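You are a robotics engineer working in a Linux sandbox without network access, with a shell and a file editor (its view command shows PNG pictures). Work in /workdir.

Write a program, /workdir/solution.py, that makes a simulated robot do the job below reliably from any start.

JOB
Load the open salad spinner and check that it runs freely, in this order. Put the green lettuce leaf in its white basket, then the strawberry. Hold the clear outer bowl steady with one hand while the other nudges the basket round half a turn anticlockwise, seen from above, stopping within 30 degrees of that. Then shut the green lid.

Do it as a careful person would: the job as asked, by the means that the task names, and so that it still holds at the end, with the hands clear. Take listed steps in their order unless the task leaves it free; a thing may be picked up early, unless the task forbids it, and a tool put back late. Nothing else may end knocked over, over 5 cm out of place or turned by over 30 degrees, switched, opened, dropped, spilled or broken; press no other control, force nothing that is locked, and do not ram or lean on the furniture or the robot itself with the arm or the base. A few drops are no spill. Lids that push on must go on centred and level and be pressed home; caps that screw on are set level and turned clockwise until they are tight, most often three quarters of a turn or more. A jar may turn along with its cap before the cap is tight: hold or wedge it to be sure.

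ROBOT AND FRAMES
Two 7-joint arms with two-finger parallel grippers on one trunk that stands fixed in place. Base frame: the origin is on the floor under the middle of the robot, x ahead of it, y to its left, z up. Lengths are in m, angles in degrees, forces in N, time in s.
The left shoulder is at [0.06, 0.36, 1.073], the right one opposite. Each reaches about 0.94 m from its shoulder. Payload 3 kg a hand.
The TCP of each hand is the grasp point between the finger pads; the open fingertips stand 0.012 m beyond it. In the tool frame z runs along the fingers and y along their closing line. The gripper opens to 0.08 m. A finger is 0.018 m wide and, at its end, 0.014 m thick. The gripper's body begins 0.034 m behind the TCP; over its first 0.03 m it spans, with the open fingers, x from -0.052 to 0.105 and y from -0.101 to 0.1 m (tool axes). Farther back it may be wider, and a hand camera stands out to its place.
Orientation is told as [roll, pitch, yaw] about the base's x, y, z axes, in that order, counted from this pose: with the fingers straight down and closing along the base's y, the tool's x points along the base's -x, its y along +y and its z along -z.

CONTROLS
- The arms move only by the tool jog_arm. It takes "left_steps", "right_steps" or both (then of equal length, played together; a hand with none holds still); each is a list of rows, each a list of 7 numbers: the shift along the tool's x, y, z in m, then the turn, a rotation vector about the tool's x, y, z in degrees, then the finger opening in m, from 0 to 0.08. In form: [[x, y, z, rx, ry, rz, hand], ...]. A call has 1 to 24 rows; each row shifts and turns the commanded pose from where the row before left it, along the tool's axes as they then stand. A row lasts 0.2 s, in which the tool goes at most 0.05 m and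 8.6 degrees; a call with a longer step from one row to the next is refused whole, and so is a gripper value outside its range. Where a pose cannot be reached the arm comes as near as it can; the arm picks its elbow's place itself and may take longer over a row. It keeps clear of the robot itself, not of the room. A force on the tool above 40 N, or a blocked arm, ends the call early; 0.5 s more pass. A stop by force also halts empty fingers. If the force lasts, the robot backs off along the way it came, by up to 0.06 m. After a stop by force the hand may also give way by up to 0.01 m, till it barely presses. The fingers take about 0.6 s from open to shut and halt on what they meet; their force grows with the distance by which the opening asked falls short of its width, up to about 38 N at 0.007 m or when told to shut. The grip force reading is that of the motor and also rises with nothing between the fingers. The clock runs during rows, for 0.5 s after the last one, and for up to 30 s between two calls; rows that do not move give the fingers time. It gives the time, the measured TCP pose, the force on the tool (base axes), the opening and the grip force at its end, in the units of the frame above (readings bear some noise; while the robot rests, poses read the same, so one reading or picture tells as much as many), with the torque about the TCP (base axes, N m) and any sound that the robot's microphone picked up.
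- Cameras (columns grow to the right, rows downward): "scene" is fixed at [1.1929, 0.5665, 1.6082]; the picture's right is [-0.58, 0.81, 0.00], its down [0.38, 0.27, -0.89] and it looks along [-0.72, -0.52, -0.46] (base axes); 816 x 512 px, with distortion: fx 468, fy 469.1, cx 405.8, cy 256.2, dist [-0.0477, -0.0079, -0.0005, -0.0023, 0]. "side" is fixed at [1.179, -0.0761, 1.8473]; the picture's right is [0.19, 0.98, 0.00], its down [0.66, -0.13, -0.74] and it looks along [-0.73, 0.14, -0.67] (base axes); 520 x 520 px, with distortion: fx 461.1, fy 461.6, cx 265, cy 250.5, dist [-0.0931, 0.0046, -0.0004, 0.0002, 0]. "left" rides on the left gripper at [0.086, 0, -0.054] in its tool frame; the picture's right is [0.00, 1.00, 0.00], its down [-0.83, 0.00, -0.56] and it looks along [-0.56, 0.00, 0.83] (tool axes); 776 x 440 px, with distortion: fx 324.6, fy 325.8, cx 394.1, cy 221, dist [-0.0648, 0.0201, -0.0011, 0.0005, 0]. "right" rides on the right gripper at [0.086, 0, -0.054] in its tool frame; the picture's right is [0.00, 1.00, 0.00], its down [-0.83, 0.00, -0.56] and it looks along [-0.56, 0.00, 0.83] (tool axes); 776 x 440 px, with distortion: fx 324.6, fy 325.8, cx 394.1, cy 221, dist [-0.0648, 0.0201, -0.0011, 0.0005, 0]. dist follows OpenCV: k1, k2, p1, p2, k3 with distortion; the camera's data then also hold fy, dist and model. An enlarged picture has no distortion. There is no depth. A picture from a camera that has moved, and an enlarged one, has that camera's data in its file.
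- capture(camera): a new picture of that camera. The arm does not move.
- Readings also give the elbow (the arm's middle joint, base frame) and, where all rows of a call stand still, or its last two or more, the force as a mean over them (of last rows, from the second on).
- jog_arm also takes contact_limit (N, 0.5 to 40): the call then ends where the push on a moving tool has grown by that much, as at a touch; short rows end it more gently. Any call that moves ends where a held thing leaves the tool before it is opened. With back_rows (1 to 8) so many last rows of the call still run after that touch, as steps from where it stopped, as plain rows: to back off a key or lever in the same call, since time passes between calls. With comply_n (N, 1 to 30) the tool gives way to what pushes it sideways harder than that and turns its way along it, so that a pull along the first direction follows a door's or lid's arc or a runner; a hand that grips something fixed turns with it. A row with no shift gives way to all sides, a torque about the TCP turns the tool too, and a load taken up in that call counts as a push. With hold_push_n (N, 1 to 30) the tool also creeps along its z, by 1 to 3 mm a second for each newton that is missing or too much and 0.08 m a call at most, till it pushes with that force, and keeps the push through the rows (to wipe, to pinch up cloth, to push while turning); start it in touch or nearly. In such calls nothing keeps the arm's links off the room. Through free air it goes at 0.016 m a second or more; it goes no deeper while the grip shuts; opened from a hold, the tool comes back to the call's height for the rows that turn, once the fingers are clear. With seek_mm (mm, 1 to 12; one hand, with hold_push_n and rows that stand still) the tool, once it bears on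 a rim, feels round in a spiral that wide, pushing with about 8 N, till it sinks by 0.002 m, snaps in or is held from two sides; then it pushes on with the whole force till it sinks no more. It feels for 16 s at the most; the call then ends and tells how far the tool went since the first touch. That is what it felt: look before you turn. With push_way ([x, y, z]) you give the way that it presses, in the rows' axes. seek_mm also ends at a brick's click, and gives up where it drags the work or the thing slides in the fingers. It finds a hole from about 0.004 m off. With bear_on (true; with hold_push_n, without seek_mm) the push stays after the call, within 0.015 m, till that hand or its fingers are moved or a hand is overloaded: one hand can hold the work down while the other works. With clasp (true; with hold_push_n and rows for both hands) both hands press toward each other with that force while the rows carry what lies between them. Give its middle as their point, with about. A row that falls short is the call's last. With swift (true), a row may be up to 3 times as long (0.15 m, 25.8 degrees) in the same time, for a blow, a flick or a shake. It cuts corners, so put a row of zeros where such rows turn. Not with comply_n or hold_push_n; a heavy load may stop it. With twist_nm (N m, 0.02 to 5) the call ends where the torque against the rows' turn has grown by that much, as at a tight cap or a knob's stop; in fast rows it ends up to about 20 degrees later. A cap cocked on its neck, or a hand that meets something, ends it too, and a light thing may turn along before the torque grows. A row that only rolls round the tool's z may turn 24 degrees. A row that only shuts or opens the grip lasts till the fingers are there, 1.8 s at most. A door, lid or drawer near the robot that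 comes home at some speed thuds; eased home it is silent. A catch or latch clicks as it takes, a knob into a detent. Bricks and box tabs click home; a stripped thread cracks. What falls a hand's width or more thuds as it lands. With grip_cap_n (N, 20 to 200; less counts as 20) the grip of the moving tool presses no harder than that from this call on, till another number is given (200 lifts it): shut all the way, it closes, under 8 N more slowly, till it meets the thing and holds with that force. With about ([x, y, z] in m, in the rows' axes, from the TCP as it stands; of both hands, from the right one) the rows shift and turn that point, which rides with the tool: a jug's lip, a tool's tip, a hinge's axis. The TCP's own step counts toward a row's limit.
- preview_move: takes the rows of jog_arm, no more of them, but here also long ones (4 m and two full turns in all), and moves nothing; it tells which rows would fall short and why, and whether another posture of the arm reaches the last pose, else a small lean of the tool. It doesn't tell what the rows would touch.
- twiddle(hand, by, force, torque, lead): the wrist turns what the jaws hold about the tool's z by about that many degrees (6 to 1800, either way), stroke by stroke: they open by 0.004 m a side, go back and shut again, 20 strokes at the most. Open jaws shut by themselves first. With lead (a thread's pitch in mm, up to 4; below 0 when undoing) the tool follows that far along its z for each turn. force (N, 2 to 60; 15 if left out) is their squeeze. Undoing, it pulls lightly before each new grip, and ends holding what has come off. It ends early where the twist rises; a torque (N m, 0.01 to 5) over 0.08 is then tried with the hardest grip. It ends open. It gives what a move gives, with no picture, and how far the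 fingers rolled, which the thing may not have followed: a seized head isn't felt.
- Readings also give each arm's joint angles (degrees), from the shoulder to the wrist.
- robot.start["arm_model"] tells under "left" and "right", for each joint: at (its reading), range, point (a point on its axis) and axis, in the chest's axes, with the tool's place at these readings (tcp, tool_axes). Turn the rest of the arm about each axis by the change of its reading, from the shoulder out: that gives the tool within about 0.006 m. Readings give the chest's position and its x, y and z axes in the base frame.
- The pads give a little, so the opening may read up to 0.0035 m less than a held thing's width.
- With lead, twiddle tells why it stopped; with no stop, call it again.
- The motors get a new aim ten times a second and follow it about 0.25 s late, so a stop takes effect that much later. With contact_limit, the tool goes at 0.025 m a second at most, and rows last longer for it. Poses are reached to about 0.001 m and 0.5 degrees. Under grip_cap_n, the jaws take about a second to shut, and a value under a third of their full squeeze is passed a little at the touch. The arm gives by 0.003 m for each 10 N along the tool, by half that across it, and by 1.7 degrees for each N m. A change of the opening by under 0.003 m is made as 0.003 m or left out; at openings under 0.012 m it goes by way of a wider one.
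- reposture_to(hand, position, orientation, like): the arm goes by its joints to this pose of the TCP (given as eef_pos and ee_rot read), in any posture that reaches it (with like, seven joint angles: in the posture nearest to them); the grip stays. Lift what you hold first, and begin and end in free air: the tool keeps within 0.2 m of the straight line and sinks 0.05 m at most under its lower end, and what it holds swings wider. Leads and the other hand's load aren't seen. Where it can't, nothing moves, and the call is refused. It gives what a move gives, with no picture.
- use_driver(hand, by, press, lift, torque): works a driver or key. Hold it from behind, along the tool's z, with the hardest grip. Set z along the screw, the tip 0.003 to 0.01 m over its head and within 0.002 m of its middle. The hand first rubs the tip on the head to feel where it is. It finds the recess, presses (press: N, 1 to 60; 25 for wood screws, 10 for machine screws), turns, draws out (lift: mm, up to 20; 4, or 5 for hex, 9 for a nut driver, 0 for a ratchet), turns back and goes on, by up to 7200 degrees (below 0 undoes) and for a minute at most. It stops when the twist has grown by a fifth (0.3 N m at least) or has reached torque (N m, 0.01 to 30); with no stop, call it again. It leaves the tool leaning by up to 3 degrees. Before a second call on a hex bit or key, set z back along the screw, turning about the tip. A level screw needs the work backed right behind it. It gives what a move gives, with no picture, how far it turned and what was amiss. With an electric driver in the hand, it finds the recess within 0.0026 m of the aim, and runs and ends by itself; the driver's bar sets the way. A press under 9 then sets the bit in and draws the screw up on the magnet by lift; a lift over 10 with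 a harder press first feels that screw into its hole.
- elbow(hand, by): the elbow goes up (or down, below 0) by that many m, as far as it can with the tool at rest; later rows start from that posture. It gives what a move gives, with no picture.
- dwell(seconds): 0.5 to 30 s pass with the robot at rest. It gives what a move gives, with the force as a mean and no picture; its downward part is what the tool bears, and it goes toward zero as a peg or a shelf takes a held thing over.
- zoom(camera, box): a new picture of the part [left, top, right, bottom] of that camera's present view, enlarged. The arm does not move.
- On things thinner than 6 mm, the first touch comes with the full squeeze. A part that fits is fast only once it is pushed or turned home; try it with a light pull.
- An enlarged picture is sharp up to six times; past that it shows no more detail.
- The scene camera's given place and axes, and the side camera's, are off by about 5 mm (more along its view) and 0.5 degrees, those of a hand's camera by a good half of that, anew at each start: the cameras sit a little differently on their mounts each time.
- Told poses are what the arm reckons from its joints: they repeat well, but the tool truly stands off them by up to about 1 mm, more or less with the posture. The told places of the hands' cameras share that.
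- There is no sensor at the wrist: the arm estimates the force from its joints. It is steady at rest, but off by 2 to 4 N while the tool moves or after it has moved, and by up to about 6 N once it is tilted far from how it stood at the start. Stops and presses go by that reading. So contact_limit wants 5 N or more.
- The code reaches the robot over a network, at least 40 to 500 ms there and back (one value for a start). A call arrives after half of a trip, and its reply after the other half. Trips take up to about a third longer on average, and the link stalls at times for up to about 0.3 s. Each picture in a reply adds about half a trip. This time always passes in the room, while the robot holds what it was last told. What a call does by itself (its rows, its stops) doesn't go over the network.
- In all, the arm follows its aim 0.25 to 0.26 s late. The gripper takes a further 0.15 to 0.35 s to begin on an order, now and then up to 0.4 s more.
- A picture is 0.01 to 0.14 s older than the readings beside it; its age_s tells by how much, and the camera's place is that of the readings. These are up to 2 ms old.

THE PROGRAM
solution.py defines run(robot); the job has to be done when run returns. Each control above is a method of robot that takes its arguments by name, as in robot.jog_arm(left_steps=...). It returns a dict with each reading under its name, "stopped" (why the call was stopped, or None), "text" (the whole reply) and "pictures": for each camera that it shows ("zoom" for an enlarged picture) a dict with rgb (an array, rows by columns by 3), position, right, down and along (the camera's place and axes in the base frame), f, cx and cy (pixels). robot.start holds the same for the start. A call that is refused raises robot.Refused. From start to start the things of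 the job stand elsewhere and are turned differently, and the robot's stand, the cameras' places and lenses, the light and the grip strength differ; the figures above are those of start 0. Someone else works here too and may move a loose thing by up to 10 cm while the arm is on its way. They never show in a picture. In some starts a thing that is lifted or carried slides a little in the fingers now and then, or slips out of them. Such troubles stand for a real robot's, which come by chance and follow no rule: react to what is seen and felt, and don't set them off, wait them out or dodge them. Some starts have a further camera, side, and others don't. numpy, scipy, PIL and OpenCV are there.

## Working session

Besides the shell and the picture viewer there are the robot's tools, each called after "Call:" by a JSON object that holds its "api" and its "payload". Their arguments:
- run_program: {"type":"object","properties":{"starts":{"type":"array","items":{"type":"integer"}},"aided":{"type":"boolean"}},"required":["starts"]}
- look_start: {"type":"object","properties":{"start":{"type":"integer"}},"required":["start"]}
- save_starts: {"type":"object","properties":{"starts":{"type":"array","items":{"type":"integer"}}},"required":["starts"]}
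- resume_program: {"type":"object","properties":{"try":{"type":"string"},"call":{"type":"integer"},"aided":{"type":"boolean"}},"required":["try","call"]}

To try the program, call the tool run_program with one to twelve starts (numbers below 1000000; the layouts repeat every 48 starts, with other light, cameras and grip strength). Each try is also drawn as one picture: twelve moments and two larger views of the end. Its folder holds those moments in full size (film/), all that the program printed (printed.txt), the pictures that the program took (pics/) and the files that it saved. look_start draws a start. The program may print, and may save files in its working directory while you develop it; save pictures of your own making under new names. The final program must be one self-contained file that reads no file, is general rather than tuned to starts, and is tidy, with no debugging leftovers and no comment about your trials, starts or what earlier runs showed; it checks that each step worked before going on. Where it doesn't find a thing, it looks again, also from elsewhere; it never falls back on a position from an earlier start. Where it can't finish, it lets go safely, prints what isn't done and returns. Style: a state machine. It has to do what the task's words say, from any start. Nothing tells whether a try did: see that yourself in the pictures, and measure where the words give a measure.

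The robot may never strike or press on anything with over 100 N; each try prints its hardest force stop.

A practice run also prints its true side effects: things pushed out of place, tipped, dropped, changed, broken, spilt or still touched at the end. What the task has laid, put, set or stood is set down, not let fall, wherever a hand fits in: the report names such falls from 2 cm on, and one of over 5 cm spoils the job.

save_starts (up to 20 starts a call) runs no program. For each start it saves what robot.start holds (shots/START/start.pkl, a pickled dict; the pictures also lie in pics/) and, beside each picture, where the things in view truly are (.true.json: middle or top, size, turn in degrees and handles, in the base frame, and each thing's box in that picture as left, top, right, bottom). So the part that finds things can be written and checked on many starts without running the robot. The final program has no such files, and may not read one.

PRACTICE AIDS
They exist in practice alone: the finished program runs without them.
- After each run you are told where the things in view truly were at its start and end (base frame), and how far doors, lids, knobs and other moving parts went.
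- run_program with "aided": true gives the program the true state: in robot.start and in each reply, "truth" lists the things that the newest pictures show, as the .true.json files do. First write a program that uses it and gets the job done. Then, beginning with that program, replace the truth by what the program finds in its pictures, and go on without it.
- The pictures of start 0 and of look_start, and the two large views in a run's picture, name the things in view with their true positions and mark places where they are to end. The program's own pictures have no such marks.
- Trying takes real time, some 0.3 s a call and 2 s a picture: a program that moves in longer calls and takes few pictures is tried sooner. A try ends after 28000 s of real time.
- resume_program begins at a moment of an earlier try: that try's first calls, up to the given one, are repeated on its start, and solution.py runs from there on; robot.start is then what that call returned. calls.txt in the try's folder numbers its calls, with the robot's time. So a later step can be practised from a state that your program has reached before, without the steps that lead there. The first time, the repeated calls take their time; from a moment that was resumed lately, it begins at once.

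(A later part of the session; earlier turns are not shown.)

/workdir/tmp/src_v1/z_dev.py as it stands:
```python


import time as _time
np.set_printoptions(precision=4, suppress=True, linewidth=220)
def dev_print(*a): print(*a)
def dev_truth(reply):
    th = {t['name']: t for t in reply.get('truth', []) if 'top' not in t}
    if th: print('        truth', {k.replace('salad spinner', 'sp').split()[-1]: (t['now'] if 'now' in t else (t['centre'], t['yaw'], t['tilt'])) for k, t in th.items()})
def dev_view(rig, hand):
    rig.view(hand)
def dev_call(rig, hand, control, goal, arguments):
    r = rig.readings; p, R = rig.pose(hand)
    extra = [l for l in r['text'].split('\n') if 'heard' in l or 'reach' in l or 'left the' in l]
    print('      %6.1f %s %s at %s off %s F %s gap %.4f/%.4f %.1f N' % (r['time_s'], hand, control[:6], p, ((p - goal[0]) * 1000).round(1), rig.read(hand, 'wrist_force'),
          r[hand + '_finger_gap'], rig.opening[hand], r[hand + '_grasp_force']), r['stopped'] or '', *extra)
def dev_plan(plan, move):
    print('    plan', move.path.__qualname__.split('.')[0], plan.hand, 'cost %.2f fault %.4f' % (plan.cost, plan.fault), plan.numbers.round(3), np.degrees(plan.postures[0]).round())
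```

```bash
cd /workdir; cat src/c_arm.py src/d_moves.py
```

```text
# ---------------------------------------------------------------- the arms and what is round them

def mirrored(spheres, signs):
    return np.r_[spheres, spheres * (*signs, 1)]


# The right arm's links behind joints 3 to 6, from the shoulder, with the arm straight up.  The left is its mirror image.
LINKS = {2: beads(((0, 0, 0.14), (0, 0, 0.22), 0.065, 2), ((0.05, 0.04, 0.28), (0.083, 0.055, 0.316), 0.062, 2)),
         3: beads(((0.083, -0.055, 0.316), (0.03, -0.025, 0.38), 0.062, 2), ((0, 0, 0.385), (0, 0, 0.48), 0.062, 3)),
         4: beads(((0, 0.025, 0.53), (0, 0.07, 0.57), 0.045, 2), ((0, 0.085, 0.61), (0, 0.09, 0.65), 0.036, 2),
                  ((0, 0.075, 0.70), (0, 0.03, 0.70), 0.056, 2)),
         5: beads(((0, -0.005, 0.70), (-0.045, 0, 0.70), 0.052, 2), ((-0.088, 0, 0.665), (-0.088, 0, 0.715), 0.054, 2))}
# The gripper without its fingers, in the tool frame.
PALM = np.r_[
    beads(((0, -0.084, -0.052), (0, 0.084, -0.052), 0.018, 13), ((0, -0.068, -0.09), (0, 0.068, -0.09), 0.03, 5),
          ((-0.036, 0, -0.061), (-0.036, 0, -0.072), 0.018, 2), ((0.045, 0, -0.098), (0.07, 0, -0.086), 0.016, 2),
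          ((0.092, 0, -0.068), (0.092, 0, -0.068), 0.022, 1), ((0, 0, -0.125), (0, 0, -0.155), 0.048, 2)),
    mirrored(beads(((0, 0.084, -0.068), (0, 0.084, -0.10), 0.0185, 3),
                   ((-0.011, 0.094, -0.042), (0.011, 0.094, -0.042), 0.006, 2),
                   ((-0.048, 0.012, -0.05), (-0.048, 0.012, -0.05), 0.005, 1)), (1, -1, 1))]
BULGE = beads(((-0.012, 0.06, -0.135), (0.012, 0.06, -0.135), 0.028, 2))      # on the left wrist; mirrored on the right
# The whole hand, coarsely.
HULL = beads(((0, -0.072, -0.072), (0, 0.072, -0.072), 0.044, 4), ((0.092, 0, -0.068), (0.092, 0, -0.068), 0.024, 1),
             ((0, 0, -0.135), (0, 0, -0.135), 0.06, 1), ((0, -0.015, -0.012), (0, 0.015, -0.012), 0.025, 2))
FINGER = beads(((0, 0.007, 0.003), (0, 0.008, -0.009), 0.009, 2), ((0, 0.013, -0.024), (0, 0.013, -0.024), 0.013, 1))
ROOMY_RANGES = rad([[-120, 120], [-85, 92], [-150, 150], [34, 165], [-155, 155], [-25, 170], [-200, 110]])


class Arm:
    """One arm's kinematics, for many postures at once."""

    def __init__(self, hand, start):
        model = start["arm_model"][hand]
        chest, axes = np.array(start["chest position"]), np.array(start["chest axes"])
        self.hand, self.side = hand, 1 if hand == "left" else -1
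        self.points, self.axes = chest + np.array(model["point"]) @ axes, unit(np.array(model["axis"]) @ axes)
        rots, shifts = self.frames(-rad(model["at"]))
        self.tcp = rots[6] @ (chest + np.array(model["tcp"]) @ axes) + shifts[6]
        self.tool = rots[6] @ (np.array(model["tool_axes"]) @ axes).T
        self.points, self.axes = apply(rots, self.points) + shifts, apply(rots, self.axes)
        self.shoulder = self.points[0]
        self.links = {joint: spheres * (1, -self.side, 1, 1) + (*self.shoulder, 0) for joint, spheres in LINKS.items()}
        self.palm = np.r_[PALM, BULGE * (1, self.side, 1, 1)]
        self.radii = np.concatenate([spheres[:, 3] for spheres in LINKS.values()])
        self.senses = np.sign(self.axes.sum(1))
        self.low, self.high = np.clip(ROOMY_RANGES.T, *rad(model["range"]).T)

    def frames(self, q):
        """The rotations and shifts that take each link from the straight arm to these postures."""
        rots, shifts = [np.eye(3)], [np.zeros(3)]
        for joint in range(7):
            rots.append(rots[-1] @ turn(self.axes[joint], q[..., joint]))
            shifts.append(shifts[-1] + (rots[-2] - rots[-1]) @ self.points[joint])
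        return np.stack(rots[1:], -3), np.stack(shifts[1:], -2)

    def pose(self, q, frames=None):
        rots, shifts = frames or self.frames(q)
        return rots[..., 6, :, :] @ self.tcp + shifts[..., 6, :], rots[..., 6, :, :] @ self.tool

    def reach(self, q, position, rot, steps, free=False):
        """Move postures to poses by the least joint motion.  Gives them, and by how much they miss."""
        for step in range(steps + 1):
            rots, shifts = self.frames(q)
            tcp, tool = self.pose(q, (rots, shifts))
            swing = np.cross(tool, rot, axis=-2).sum(-1) / 2
            angle = np.arctan2(norm(swing), ((tool * rot).sum((-1, -2)) - 1) / 2)
            error = np.concatenate([position - tcp, 0.2 * angle[..., None] * unit(swing)], -1)
            if step == steps:
                return q, norm(error)
            axes = apply(rots, self.axes)
            effect = np.concatenate([np.cross(axes, tcp[..., None, :] - apply(rots, self.points) - shifts), 0.2 * axes], -1)
            damping = (1e-5 + 0.05 * norm(error) ** 2)[..., None, None] * np.eye(6)
            change = (effect @ np.linalg.solve(effect.swapaxes(-1, -2) @ effect + damping, error[..., None]))[..., 0]
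            q = q + change if free else np.clip(q + change, self.low, self.high)

    def follow(self, q, positions, rots):
        """The postures that jogging through these poses leads to, and the worst miss or overrun of a range."""
        postures, fault = [], 0
        for i in range(positions.shape[-2]):
            q, miss = self.reach(q, positions[..., i, :], rots[..., i, :, :], 2, free=True)
            postures.append(q)
            fault = np.maximum(fault, miss + 0.1 * np.maximum(self.low - q, q - self.high).max(-1).clip(0))
        return np.stack(postures, -2), fault

    def guesses(self, rng, positions):
        """Postures with the elbow up that point roughly at these places."""
        q = rng.normal(rad([0, 35, 0, 80, 0, 80, -45]), rad([30, 20, 45, 20, 60, 40, 90]), (len(positions), 7))
        way = positions - self.shoulder
        q[:, 0] += self.senses[0] * np.arctan2(way[:, 1], way[:, 0]) - 0.5 * q[:, 2]
        return np.clip(q, self.low, self.high)

    def spheres(self, q, *on_tool):
        """Centres and radii of the spheres round the links, and of each further set that rides on the tool."""
        rots, shifts = self.frames(q)
        tcp, tool = self.pose(q, (rots, shifts))
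        links = np.concatenate([s[:, :3] @ rots[..., j, :, :].swapaxes(-1, -2) + shifts[..., j, None, :]
                                for j, s in self.links.items()], -2)
        return [(links, self.radii)] + [(s[:, :3] @ tool.swapaxes(-1, -2) + tcp[..., None, :], s[:, 3]) for s in on_tool]

    def outline(self, q):
        """Coarse spheres round the arm in one posture, or in several."""
        return np.vstack([np.c_[centres.reshape(-1, 3), np.resize(radii, centres.size // 3)]
                          for centres, radii in self.spheres(q, HULL)])


def to_spheres(points, spheres):
    if not len(spheres):
        return np.ones(points.shape[:-1])
    return (cdist(spheres[:, :3], points.reshape(-1, 3)) - spheres[:, 3:]).min(0).reshape(points.shape[:-1])


class World:
    """What one arm has to keep clear of.

    Beyond the job's things the counter bears others that are not modelled, so straying there counts as a risk.
    """
    TRUNK = np.r_[beads(((-0.05, 0, 0.8), (-0.05, 0, 1.45), 0.05, 9), ((-0.04, -0.06, 1.49), (-0.04, 0.06, 1.49), 0.06, 3)),
                  mirrored(beads(((0.06, 0.36, 0.85), (0.06, 0.36, 0.95), 0.09, 2)), (1, -1, 1))]
    CLUTTER_Z = COUNTER_Z + 0.26
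    WAYS = heading(np.linspace(0, 2 * np.pi, 24, endpoint=False))

    def __init__(self, arm, other_arm, spinner, lying=(), free_spots=()):
        self.arm, self.spinner = arm, spinner
        self.robot = np.r_[other_arm, self.TRUNK]
        self.lying = np.array(lying)
        free = np.array([[*arm.shoulder, 0.5], [*arm.shoulder * (1, -1, 1), 0.5], [*spinner.centre, LID_R + 0.06],
                         *([*spot, 0.06] for spot in free_spots)])
        self.bounds = (self.WAYS @ free[:, :3].T + free[:, 3]).max(1, keepdims=True)

    def stray(self, *parts):
        """How far these sets of spheres reach into space where other things may stand."""
        stray = 0
        for centres, radii in parts:
            beyond = (self.WAYS @ centres.reshape(-1, 3).T - self.bounds).max(0).reshape(centres.shape[:-1]) + radii
            depth = np.maximum(np.minimum(beyond, self.CLUTTER_Z - centres[..., 2] + radii), beyond - 0.17)
            stray = np.maximum(stray, depth.max(-1))
        return stray

    def judge(self, q, opening, load=(), touches="", lid=None, leeway=np.inf):
        """For each posture: the least room beyond the needed margins, and a cost for narrow or risky places."""
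        fingers = np.vstack([mirrored(FINGER + (0, opening / 2, 0, 0), (1, -1, 1)), *load])
        links, hull, palm, fingers = self.arm.spheres(q, HULL, self.arm.palm, fingers)
        lid = None if lid is None else lid[..., None]
        things = {"counter": lambda p: np.minimum(p[..., 2] - COUNTER_Z, to_spheres(p, self.lying) - 0.004),
                  "bowl": self.spinner.to_bowl, "lid": lambda p: self.spinner.to_lid(p, lid) - 0.005}

        def room(part, *distances):
            return np.minimum.reduce([(distance(part[0]) - part[1]).min(-1) for distance in distances])

        close = np.minimum(room(palm, *things.values()), room(fingers, *(things[k] for k in things if k != touches))) - 0.003
        wide = np.minimum.reduce([room(links, *things.values()) - 0.010,
                                  room(hull, lambda p: norm(p - self.arm.shoulder) - 0.16),
                                  *(room(part, lambda p: to_spheres(p, self.robot)) - 0.02 for part in (links, hull))])
        stray = self.stray(links, hull)
        unease = 0.6 * np.exp(-close.clip(0) / 0.005) + 1.5 * np.exp(-wide.clip(0) / 0.015) + (stray / 0.03) ** 2
        return np.minimum.reduce([close, wide, leeway - stray]), unease


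# ---------------------------------------------------------------- planning

@dataclass(frozen=True)
class Move:
    """A family of tool paths.  path(*numbers) gives positions, rotations and a cost of its own."""
    path: object
    bounds: list
    opening: float
    load: object = ()                 # spheres round what the fingers hold (tool frame)
    touches: str = ""                 # what the fingers may touch
    lid: object = None                # gives the lid's angles along the path, where the move changes them
    leeway: float = np.inf            # how far the arm may stray


@dataclass(frozen=True)
class Plan:
    hand: str
    numbers: np.ndarray
    positions: np.ndarray
    rots: np.ndarray
    postures: np.ndarray
    cost: float
    fault: float                      # by how much it misses a pose or cuts into a margin

    @property
    def sound(self):
        return self.fault < 0.0006

    @property
    def usable(self):
        return self.fault < 0.004

    @property
    def rank(self):
        return self.cost if self.sound else 1000 + self.fault


def effort(change):
    return norm(change * (1.0, 1.0, 0.8, 0.8, 0.5, 0.5, 0.3))


def assess(world, move, numbers, seeds, present, steps):
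    """Plans for these members of a move's family, each begun in the posture that its seed leads to."""
    positions, rots, cost = move.path(*numbers.T)
    first, _ = world.arm.reach(seeds, positions[:, 0], rots[:, 0], steps)
    postures, fault = world.arm.follow(first, positions, rots)
    slack, unease = np.full(len(numbers), -0.1), np.zeros(len(numbers))
    near = np.flatnonzero(fault <= max(0.03, np.quantile(fault, 0.1)))
    lid = move.lid and move.lid(*numbers[near].T)
    room, narrow = world.judge(postures[near], move.opening, move.load, move.touches, lid, move.leeway)
    slack[near], unease[near] = room.min(1), narrow.max(1) + 0.6 * np.exp(-room[:, 0].clip(0) / 0.015)
    cost = cost + unease + 0.25 * effort(first - present) + 0.3 * effort(np.diff(postures, axis=1)).sum(1)
    return [Plan(world.arm.hand, *plan) for plan in zip(numbers, positions, rots, postures, cost, fault + (-slack).clip(0))]


def sample(world, move, present, rng, fine=150):
    """Plans from all over a move's family, the most promising first.  A fault is fined at that rate."""
    low, high = np.array(move.bounds).T
    numbers = rng.uniform(low, high, (2000, len(low)))
    plans = assess(world, move, numbers, world.arm.guesses(rng, move.path(*numbers.T)[0][:, 0]), present, 14)
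    return sorted(plans, key=lambda plan: plan.cost + fine * plan.fault)


def refine(world, move, leaders, present, rng, fine=150, spread=0.12):
    """The best plan that an evolution strategy finds from these; the weaker lines die out on the way."""
    low, high = np.array(move.bounds).T
    scale = np.r_[np.minimum(high - low, 2.0), 3.0]      # the last number swivels the elbow
    tribes = [(0.0, plan.numbers, plan.postures[0], spread ** 2 * np.eye(len(scale))) for plan in leaders]
    fittest = []
    for generation in range(32):
        if generation in (6, 12, 20):
            tribes = sorted(tribes, key=lambda tribe: tribe[0])[:(len(tribes) + 1) // 2]
            if generation > 6 and min(plan.rank for plan in fittest) < 1.2:
                break
        size = min(256 // len(tribes), 48)
        _, means, postures, spreads = (np.array(part) for part in zip(*tribes))
        steps = rng.normal(size=(len(tribes), size, len(scale))) @ np.linalg.cholesky(spreads).swapaxes(1, 2)
        numbers = (means[:, None] + steps[..., :-1] * scale[:-1]).clip(low, high).reshape(-1, len(low))
        seeds = (postures[:, None] + steps[..., -1:] * scale[-1] * np.eye(7)[2]).reshape(-1, 7)
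        plans = assess(world, move, numbers, seeds, present, 5)
        fittest.append(min(plans, key=lambda plan: plan.rank))
        fitness = np.reshape([plan.cost + fine * 1.1 ** (generation + 3) * plan.fault for plan in plans], (-1, size))
        for i, elite in enumerate(np.argsort(fitness)[:, :size // 4]):
            chosen = [plans[i * size + k] for k in elite]
            tribes[i] = (fitness[i, elite].mean(), np.mean([plan.numbers for plan in chosen], 0), chosen[0].postures[0],
                         0.65 * spreads[i] + 0.38 * steps[i, elite].T @ steps[i, elite] / len(elite))
    return min(fittest, key=lambda plan: plan.rank)


def search(world, move, present, rng):
    """The best plan for a move, from leaders in unlike postures.  A hard move gets further goes."""
    best = None
    for fine, good_enough in ((150, 4), (300, 1000), (3000, 1000), (3000, np.inf)):
        leaders = []
        for plan in sample(world, move, present, rng, fine)[:300]:
            if len(leaders) < 16 and all(effort(plan.postures[0] - other.postures[0]) > 0.45 for other in leaders):
                leaders.append(plan)
        best = min(filter(None, (best, refine(world, move, leaders, present, rng, fine))), key=lambda plan: plan.rank)
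        if best.rank < good_enough or best.fault > 0.03:
            return best


def route(world, start, goal, rng, opening, load=()):
    """Postures from start to goal, joined by straight joint moves that keep clear.  None if none is found."""
    arm = world.arm
    ends = np.array([start, goal])
    least = min(0.006, world.judge(ends, opening, load)[0].min() - 0.002)
    places = arm.pose(ends)[0] + 1e-6 * np.eye(2, 3)

    def risk(q):
        room, unease = world.judge(q, opening, load)
        tcp, tool = arm.pose(q)
        cost = unease + 6 * np.exp(-room.clip(0) / 0.015) + 2 * (1 + tool[..., 2, 2])
        if len(load):                 # carry it low, and over the counter between the two ends
            cost = cost + (to_segment(tcp, *places) / 0.1) ** 2
        return np.where(room >= least, cost, np.inf)

    def cheapest(nodes, joins):
        """The cheapest chain from the first node to the last along these joins, with its price."""
        i, j = np.nonzero(np.triu(joins | joins.T, 1))
        lengths, prices = effort(nodes[j] - nodes[i]), np.zeros(joins.shape)
        for part in np.array_split(np.arange(len(i)), len(i) // 300 + 1):
            counts = (lengths[part] / 0.035).astype(int) + 2
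            q = np.vstack([np.linspace(nodes[i[k]], nodes[j[k]], count) for k, count in zip(part, counts)])
            risks = np.add.reduceat(risk(q), np.cumsum(counts) - counts) / counts
            prices[i[part], j[part]] = np.where(np.isfinite(risks), 0.25 + lengths[part] * (1 + risks), 0)
        reached, before = dijkstra(prices, directed=False, indices=len(nodes) - 1, return_predecessors=True)
        chain = [0]
        while before[chain[-1]] >= 0:
            chain.append(before[chain[-1]])
        return nodes[chain], reached[0]

    def shortened(chain):
        """The chain, improved by trying postures near it."""
        for spread in (0.15, 0.08):
            nodes = np.repeat(chain, [1] + [9] * (len(chain) - 2) + [1], 0)
            loose = np.r_[False, (np.diff(nodes, axis=0) == 0).all(1)]
            nodes[loose] = (nodes[loose] + spread * rng.normal(size=nodes[loose].shape)).clip(arm.low, arm.high)
            stage = np.cumsum(~loose)
            chain, _ = cheapest(nodes, np.isin(stage[:, None] - stage, (1, 2)) | np.outer(~loose, ~loose))
        return chain

    chain, price = cheapest(ends, np.ones((2, 2), bool))
    if price < 0.4 + 2 * effort(goal - start):
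        return chain
    for count, spread in ((150, 0.05), (500, 0.13), (800, 0.16), (1200, 0.22)):
        share = rng.uniform(-0.2, 1.2, (count, 1)).clip(0, 1)
        nodes = start + share * (goal - start) + spread * rng.random((count, 1)) * rng.normal(0, (2, 2, 3, 2, 3, 3, 7), (count, 7))
        aside = spread * np.c_[rng.normal(0, 0.8, (count, 2)), rng.uniform(-0.3, 3, count)]
        nodes = nodes.clip(arm.low, arm.high)
        nodes = arm.reach(nodes, places[0] + share * (places[1] - places[0]) + aside, arm.pose(nodes)[1], 6)[0]
        nodes = np.r_[[start], nodes[np.isfinite(risk(nodes))], [goal]]
        order = np.argsort(np.argsort(effort(nodes[:, None] - nodes)))
        chain, price = cheapest(nodes, order <= np.r_[100, np.full(len(nodes) - 2, 7), 100][:, None])
        if np.isfinite(price):
            return shortened(chain)
    return None


# ---------------------------------------------------------------- the moves

CAMERA_PLACE = np.array([0.086, 0, -0.0545])
CAMERA_LEAN = rad(34.2)               # of a hand camera's view from the tool's z
ALL_ROUND = (-3.6, 3.6)
STROKE = rad(30)
TAB_GRIP, TAB_RISE = 0.275, 0.003     # where the fingers take the tab: from the hinge, and toward the lid's top


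def posed(yaw, pitch=0.0, roll=0.0):
    """Fingers down, then leant about their closing line (pitch) and across it (roll), then turned."""
    return turn(Z, yaw) @ turn(Y, pitch) @ turn(X, roll) @ FINGERS_DOWN


def lowest_corner(rot, width):
    """How far fingertips that span this width reach below the TCP."""
    return np.abs(rot[..., 2, :]) @ (FINGER_HALF, width / 2, FINGERTIP)


def looking(target, spinner, distances, slant):
    """Aim the hand's camera at a target, with a clear line of sight."""
    def path(bearing, tilt, yaw, distance):
        rot = turn(Z, bearing) @ turn(Y, tilt) @ posed(yaw - bearing, CAMERA_LEAN)
        back = apply(turn(Z, bearing) @ turn(Y, tilt), Z)
        sight = target + distance[:, None, None] * np.linspace(0.2, 1, 14)[:, None] * back[:, None]
        blocked = (0.04 - spinner.to_lid(sight).min(1)).clip(0)
        position = sight[:, -1] - rot @ CAMERA_PLACE
        return position[:, None], rot[:, None], 1.5 * (tilt / slant) ** 2 + 150 * blocked + 3 * (1 + rot[:, 2, 2])
    return Move(path, [ALL_ROUND, (0, slant), ALL_ROUND, distances], 0.08)


def grasping(food, seen, leeway):
    """Come down on food that lies on the counter, with the fingers to either side of its length."""
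    opening = min(food.length + 0.025, 0.08)

    def path(yaw, pitch, roll, shift, *detour):
        rot = posed(seen.axis + yaw, pitch, roll)
        position = seen.position + shift[:, None] * heading(seen.axis) - 0.005 * rot[..., 2]
        position[:, 2] = np.maximum(position[:, 2], COUNTER_Z + 0.0015 + lowest_corner(rot, opening + 0.028))
        leg = apply(rot, np.stack(detour, -1) - 0.075 * Z)
        leg[:, 2] = leg[:, 2].clip(0)
        hover = -0.035 * rot[..., 2]
        hover[:, 2] = hover[:, 2].clip(food.height + 0.008)
        positions = (position[:, None] + np.array([1, 0.66, 0.33, 0, 0, 0])[:, None] * leg[:, None]
                     + np.array([1, 1, 1, 1, 0.5, 0])[:, None] * hover[:, None])
        askew = (food is LEAF) * wrap(2 * yaw) / 2
        cost = ((pitch / lean) ** 2 + (roll / rad(12)) ** 2 + (shift / 0.005) ** 2 + (askew / rad(12)) ** 2
                + (askew / rad(42)) ** 10 + (norm(np.stack(detour, -1)) / 0.06) ** 2)
        return positions, np.repeat(rot[:, None], 6, 1), cost
    lean, roll, shift = (rad(28), 0.0, 0.008) if food is LEAF else (rad(45), rad(12), 0.0)
    bounds = [ALL_ROUND, (-rad(70), rad(70)), (-roll, roll), (-shift, shift), (-0.05, 0.06), (-0.07, 0.07), (0, 0.05)]
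    return Move(path, bounds, opening, touches="counter", leeway=leeway)


def placing(food, load, spinner, taken=()):
    """Reach as deep into the basket as the hand fits, near its middle and beside what lies there."""
    length = unit(load[-1, :3] - load[0, :3])

    def path(yaw, pitch, roll, along, across, height):
        rot = posed(yaw, pitch, roll)
        position = spinner.centre + apply(turn(Z, yaw), np.stack([along, across + 0.096 * roll, height], -1))
        drop = (position + 0.006 * rot[..., 2]) * (1, 1, 0)
        off = norm(drop - spinner.centre)
        cost = 90 * (height - 0.955).clip(0) + 200 * (off - (0.04 if food is LEAF else 0.028)).clip(0)
        if food is LEAF:
            cost = cost + 40 * (0.028 - off).clip(0) + (rot[:, 2] @ length / 0.65) ** 4
        for a, b in taken:
            cost = cost + 40 * (0.04 - to_segment(drop, a, b)).clip(0)
        lift = np.linspace(1, 0, 7)[:, None] ** 1.5 * (RIM_Z + 0.035 + food.reach - height)[:, None, None] * Z
        return position[:, None] + lift, np.repeat(rot[:, None], 7, 1), cost
    bounds = [ALL_ROUND, (-rad(48), rad(48)), (-rad(30), rad(30)), (-0.055, 0.055), (-0.025, 0.025), (0.95, 1.035)]
    return Move(path, bounds, food.width + 0.012, load)


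def holding(spinner):
    """Pinch the bowl's rim square on one of its flats, so that it is not twisted, and above the basket's ring."""
    def path(aside, flip, pitch):
        bearing = spinner.facing + FLAT * (aside // FLAT + 0.5)
        rot = turn(Z, bearing) @ turn(Y, WALL_LEAN) @ posed(np.where(flip > 0, np.pi / 2, -np.pi / 2), pitch)
        above = lowest_corner(rot, 0.0)[:, None] - 0.006
        position = spinner.centre + (RIM_R + np.tan(WALL_LEAN) * above) * heading(bearing) + (RIM_Z + above) * Z
        positions = position[:, None] - np.array([[0.07], [0.045], [0.02], [0]]) * rot[:, None, :, 2]
        return positions, np.repeat(rot[:, None], 4, 1), (pitch / rad(20)) ** 2
    return Move(path, [ALL_ROUND, (-1, 1), (-rad(35), rad(35))], 0.018, touches="bowl")


def nudging(spinner):
    """Rest the shut fingertips on the basket's ring and take it along, anticlockwise."""
    def path(bearing, yaw, lean, sway):
        bearings = bearing[:, None] + STROKE * np.array([-0.5, -0.5, -0.5, -0.17, 0.17, 0.5, 0.5])
        local = turn(Y, lean) @ turn(X, sway) @ posed(yaw)
        tip = FINGERTIP * local[..., 2]
        width = np.abs(local[:, 0, :2]) @ (FINGER_HALF, 0.014)
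        offset = (RING_R - (width - 0.006).clip(0) / 2)[:, None] * X - tip
        offset[:, 2] = RING_TOP + lowest_corner(local, 0.028)
        positions = spinner.centre + apply(turn(Z, bearings), offset[:, None])
        positions[..., 2] += (0.06, 0.015, 0, 0, 0, 0, 0.015)
        return positions, turn(Z, bearings) @ local[:, None], (lean / rad(12)) ** 2 + (sway / rad(25)) ** 2
    return Move(path, [ALL_ROUND, ALL_ROUND, (-rad(20), rad(20)), (-rad(40), rad(40))], 0.0, touches="bowl")


def shutting(spinner, ends):
    """Take the lid's tab by its side edges and lead it down; the pads swivel on it as the hand's angle changes."""
    share = np.r_[0, 0, np.linspace(0, 1, 10), 1]
    backed = np.r_[0.06, 0.03, np.zeros(10), 0.05][:, None]

    def lid(end, *_):
        return spinner.lid + share * (end - spinner.lid)[:, None]

    def path(end, flip, first, middle, last, roll):
        hinge, radial, lateral, top = spinner.frame(lid(end))
        swivel = first[:, None] + share * (last - first)[:, None] + 4 * share * (1 - share) * middle[:, None]
        back = np.cos(swivel)[..., None] * top + np.sin(swivel)[..., None] * radial
        closing = np.where(flip > 0, 1, -1)[:, None, None] * lateral + 0 * back
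        rots = np.stack([np.cross(back, closing), closing, -back], -1) @ turn(X, roll)[:, None]
        cost = (10 * (end - ends[0]) + 1.0 * (end > ends[0] + 0.01) + 0.3 * np.abs(np.diff(swivel)).sum(1)
                + 50 * (np.abs(swivel - rad(90)).max(1) - rad(125)).clip(0) + (roll / rad(8)) ** 2)
        return hinge + TAB_GRIP * radial + TAB_RISE * top - backed * rots[..., 2], rots, cost
    bounds = [ends, (-1, 1), (-rad(35), rad(215)), (-rad(45), rad(45)), (-rad(35), rad(215)), (-rad(12), rad(12))]
    return Move(path, bounds, TAB_WIDTH + 0.02, touches="lid", lid=lid)


def resting(arm, outward=55):
    """A high posture, turned by so many degrees to the arm's own side."""
    return rad([arm.senses[0] * arm.side * outward, -25, 0, 82, 0, 122, 0])
```

```bash
cd /workdir; cat src/e_rig.py src/z_dev.py
```

```text
# ---------------------------------------------------------------- the robot

JAW_STEP = 0.003                      # the fingers make no smaller steps


def degrees_between(rot, other):
    """The turn from one rotation to another, as a rotation vector in the first one's axes."""
    return Rotation.from_matrix(rot.T @ other).as_rotvec(degrees=True)


class Rig:
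    """The robot, with its newest readings and what its hands were last told."""

    def __init__(self, robot):
        self.robot, self.readings = robot, robot.start
        pictures = robot.start["pictures"]
        self.arms = {hand: Arm(hand, robot.start) for hand in HANDS}
        self.told = {hand: self.pose(hand) for hand in HANDS}
        self.opening = {hand: min(self.gap(hand), 0.08) for hand in HANDS}
        self.mounts = {hand: mount_error(pictures[hand], *self.pose(hand)) for hand in HANDS}
        self.fixed_cameras = [camera for camera in pictures if camera not in HANDS]
        self.first_views = [self.view_of(camera, picture) for camera, picture in pictures.items()]

    def read(self, hand, name):
        return np.array(self.readings[f"{hand}_{name}"], float)[()]

    def pose(self, hand):
        rot = Rotation.from_euler("xyz", self.read(hand, "ee_rot"), degrees=True).as_matrix()
        return self.read(hand, "eef_pos"), rot @ FINGERS_DOWN

    def gap(self, hand):
        return self.read(hand, "finger_gap")

    def posture(self, hand):
        return rad(self.read(hand, "joint angles"))

    def view_of(self, camera, picture):
        if camera in HANDS:
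            return View(picture, self.pose(camera)[1] @ self.mounts[camera])
        return View(picture, fixed=True)

    def view(self, camera):
        reply = self.robot.capture(camera=camera)
        dev_truth(reply)  # dev
        return self.view_of(camera, reply["pictures"][camera])

    def fixed_views(self):
        return [self.view(camera) for camera in self.fixed_cameras]

    def call(self, hand, goal, control, /, **arguments):
        """Run a control that takes a hand to a pose.  Gives why it did not get there, or None."""
        self.readings = getattr(self.robot, control)(**arguments)
        position, rot = self.pose(hand)
        off = norm(position - goal[0]) + 0.0017 * norm(degrees_between(rot, goal[1]))
        why = self.readings["stopped"] or (f"the {hand} hand fell short" if off > 0.012 else None)
        self.told[hand] = (position, rot) if why else goal
        dev_call(self, hand, control, goal, arguments)  # dev
        return why

    def jog(self, hand, positions, rots, step=0.025, **options):
        """Take a hand along straight lines through these poses.  Gives why it stopped, or None."""
        here, facing = self.told[hand]
        rows = []
        for position, rot in zip(positions, rots):
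            count = int(max(norm(position - here) / step, norm(degrees_between(facing, rot)) / 5)) + 1
            for left in range(count, 0, -1):
                shift, swing = ((position - here) @ facing / left).round(4), (degrees_between(facing, rot) / left).round(1)
                here, facing = here + facing @ shift, facing @ Rotation.from_rotvec(swing, degrees=True).as_matrix()
                rows.append(([*shift.tolist(), *swing.tolist(), self.opening[hand]], (here, facing)))
        for first in range(0, len(rows), 24):
            steps, poses = zip(*rows[first:first + 24])
            why = self.call(hand, poses[-1], "jog_arm", **{f"{hand}_steps": list(steps)}, **options)
            if why:
                return why
        return None

    def move(self, hand, positions, rots, **options):
        """As jog, where nothing should stop the hand."""
        why = self.jog(hand, positions, rots, **options)
        if why:
            raise Trouble(why)

    def grip(self, hand, opening):
        """Set the fingers' opening, with the grip capped as low as it goes.  Gives the grip force."""
        self.opening[hand] = float(np.clip(opening, 0, 0.08))
        rows = [[0.0] * 6 + [self.opening[hand]]] * 3
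        self.call(hand, self.told[hand], "jog_arm", grip_cap_n=20, **{f"{hand}_steps": rows})
        return self.read(hand, "grasp_force")

    def narrow(self, hand):
        """Close the fingers by their smallest step, which a slightly smaller order is rounded up to.  Gives the force."""
        return self.grip(hand, self.gap(hand) - JAW_STEP + 0.0004)

    def swing(self, hand, q, halvings=3):
        """Take an arm to a nearby posture by a straight joint move.  One that is refused is made in halves."""
        position, rot = self.arms[hand].pose(q)
        orientation = Rotation.from_matrix(rot @ FINGERS_DOWN).as_euler("xyz", degrees=True)
        try:
            why = self.call(hand, (position, rot), "reposture_to", hand=hand, position=position.tolist(),
                            orientation=orientation.tolist(), like=np.degrees(q).tolist())
        except self.robot.Refused:
            dev_print("    REFUSED swing")  # dev
            if not halvings:
                raise
            self.swing(hand, (self.posture(hand) + q) / 2, halvings - 1)
            return self.swing(hand, q, halvings - 1)
        if why:
            raise Trouble(why)


np.set_printoptions(precision=4, suppress=True, linewidth=220)
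_T = {}; _LOG = []
def dev_print(*a): print(*a)
def dev_state(job, state):
    if not _T: dev_truth(job.rig.robot.start)
    _LOG.append(state.__name__); print('STATE', state.__name__, job.rig.readings['time_s'])
def dev_end(job):
    print(' ' * 1900); print('STATES', ' '.join(s for s in _LOG if s != 'choose'), )
def dev_truth(reply):
    th = {t['name']: t for t in reply.get('truth', []) if 'top' not in t}
    out = []
    for k, t in th.items():
        if k in ('lettuce leaf', 'strawberry', 'salad spinner'): v = (t['centre'], t['yaw'], t['tilt'])
        elif k in ('salad spinner basket', 'salad spinner lid'): v = t['now']
        else: continue
        if k not in _T or _T[k]['v'] != v: out.append('%s %s' % (k.split()[-1], v))
        _T[k] = dict(t, v=v)
    if out: print('        truth', ' | '.join(out))
def dev_spinner(sp):
    if 'salad spinner basket' in _T and 'salad spinner lid' in _T:
        c = np.array(_T['salad spinner basket']['pivot']); h = np.array(_T['salad spinner lid']['pivot']) - c
        print('    spinner', sp.centre[:2], '%.1f' % np.degrees(sp.facing), 'ERR', ((sp.centre - c)[:2] * 1000).round(1), '%.1f' % np.degrees(wrap(sp.facing - np.arctan2(h[1], h[0]))))
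    else: print('    spinner', sp.centre[:2], '%.1f' % np.degrees(sp.facing))
def dev_food(food, seen):
    t = _T.get(food.name)
    print('    food', food.name, seen.position[:2], '%.0f w %.2f eyes %d' % (np.degrees(seen.axis), seen.weight, seen.eyes),
          *(['ERR', ((seen.position - t['centre'])[:2] * 1000).round(1), '%.0f' % ((food is LEAF) * np.degrees(wrap(2 * (seen.axis - rad(t['yaw'] + 90)))) / 2)] if t else []))
def dev_contents(job, c):
    print('    contents', ['%.2f' % m.sum() for m in c.maps.values()], 'turned %.0f' % np.degrees(job.turned), 'true', _T.get('salad spinner basket', {}).get('now'))
def dev_view(rig, hand):
    rig.view(hand)
def dev_call(rig, hand, control, goal, arguments):
    r = rig.readings; p, R = rig.pose(hand)
    extra = [l for l in r['text'].split('\n') if 'heard' in l or 'reach' in l]
    print('      %6.1f %s %s at %s off %s F %s gap %.4f/%.4f %.1f N' % (r['time_s'], hand, control[:6], p, ((p - goal[0]) * 1000).round(1), rig.read(hand, 'wrist_force'),
          r[hand + '_finger_gap'], rig.opening[hand], r[hand + '_grasp_force']), (r['stopped'] or '')[:90], *extra)
def dev_plan(plan, move):
    print('    plan', move.path.__qualname__.split('.')[0], plan.hand, 'cost %.2f fault %.4f' % (plan.cost, plan.fault), plan.numbers.round(3), np.degrees(plan.postures[0]).round())
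```

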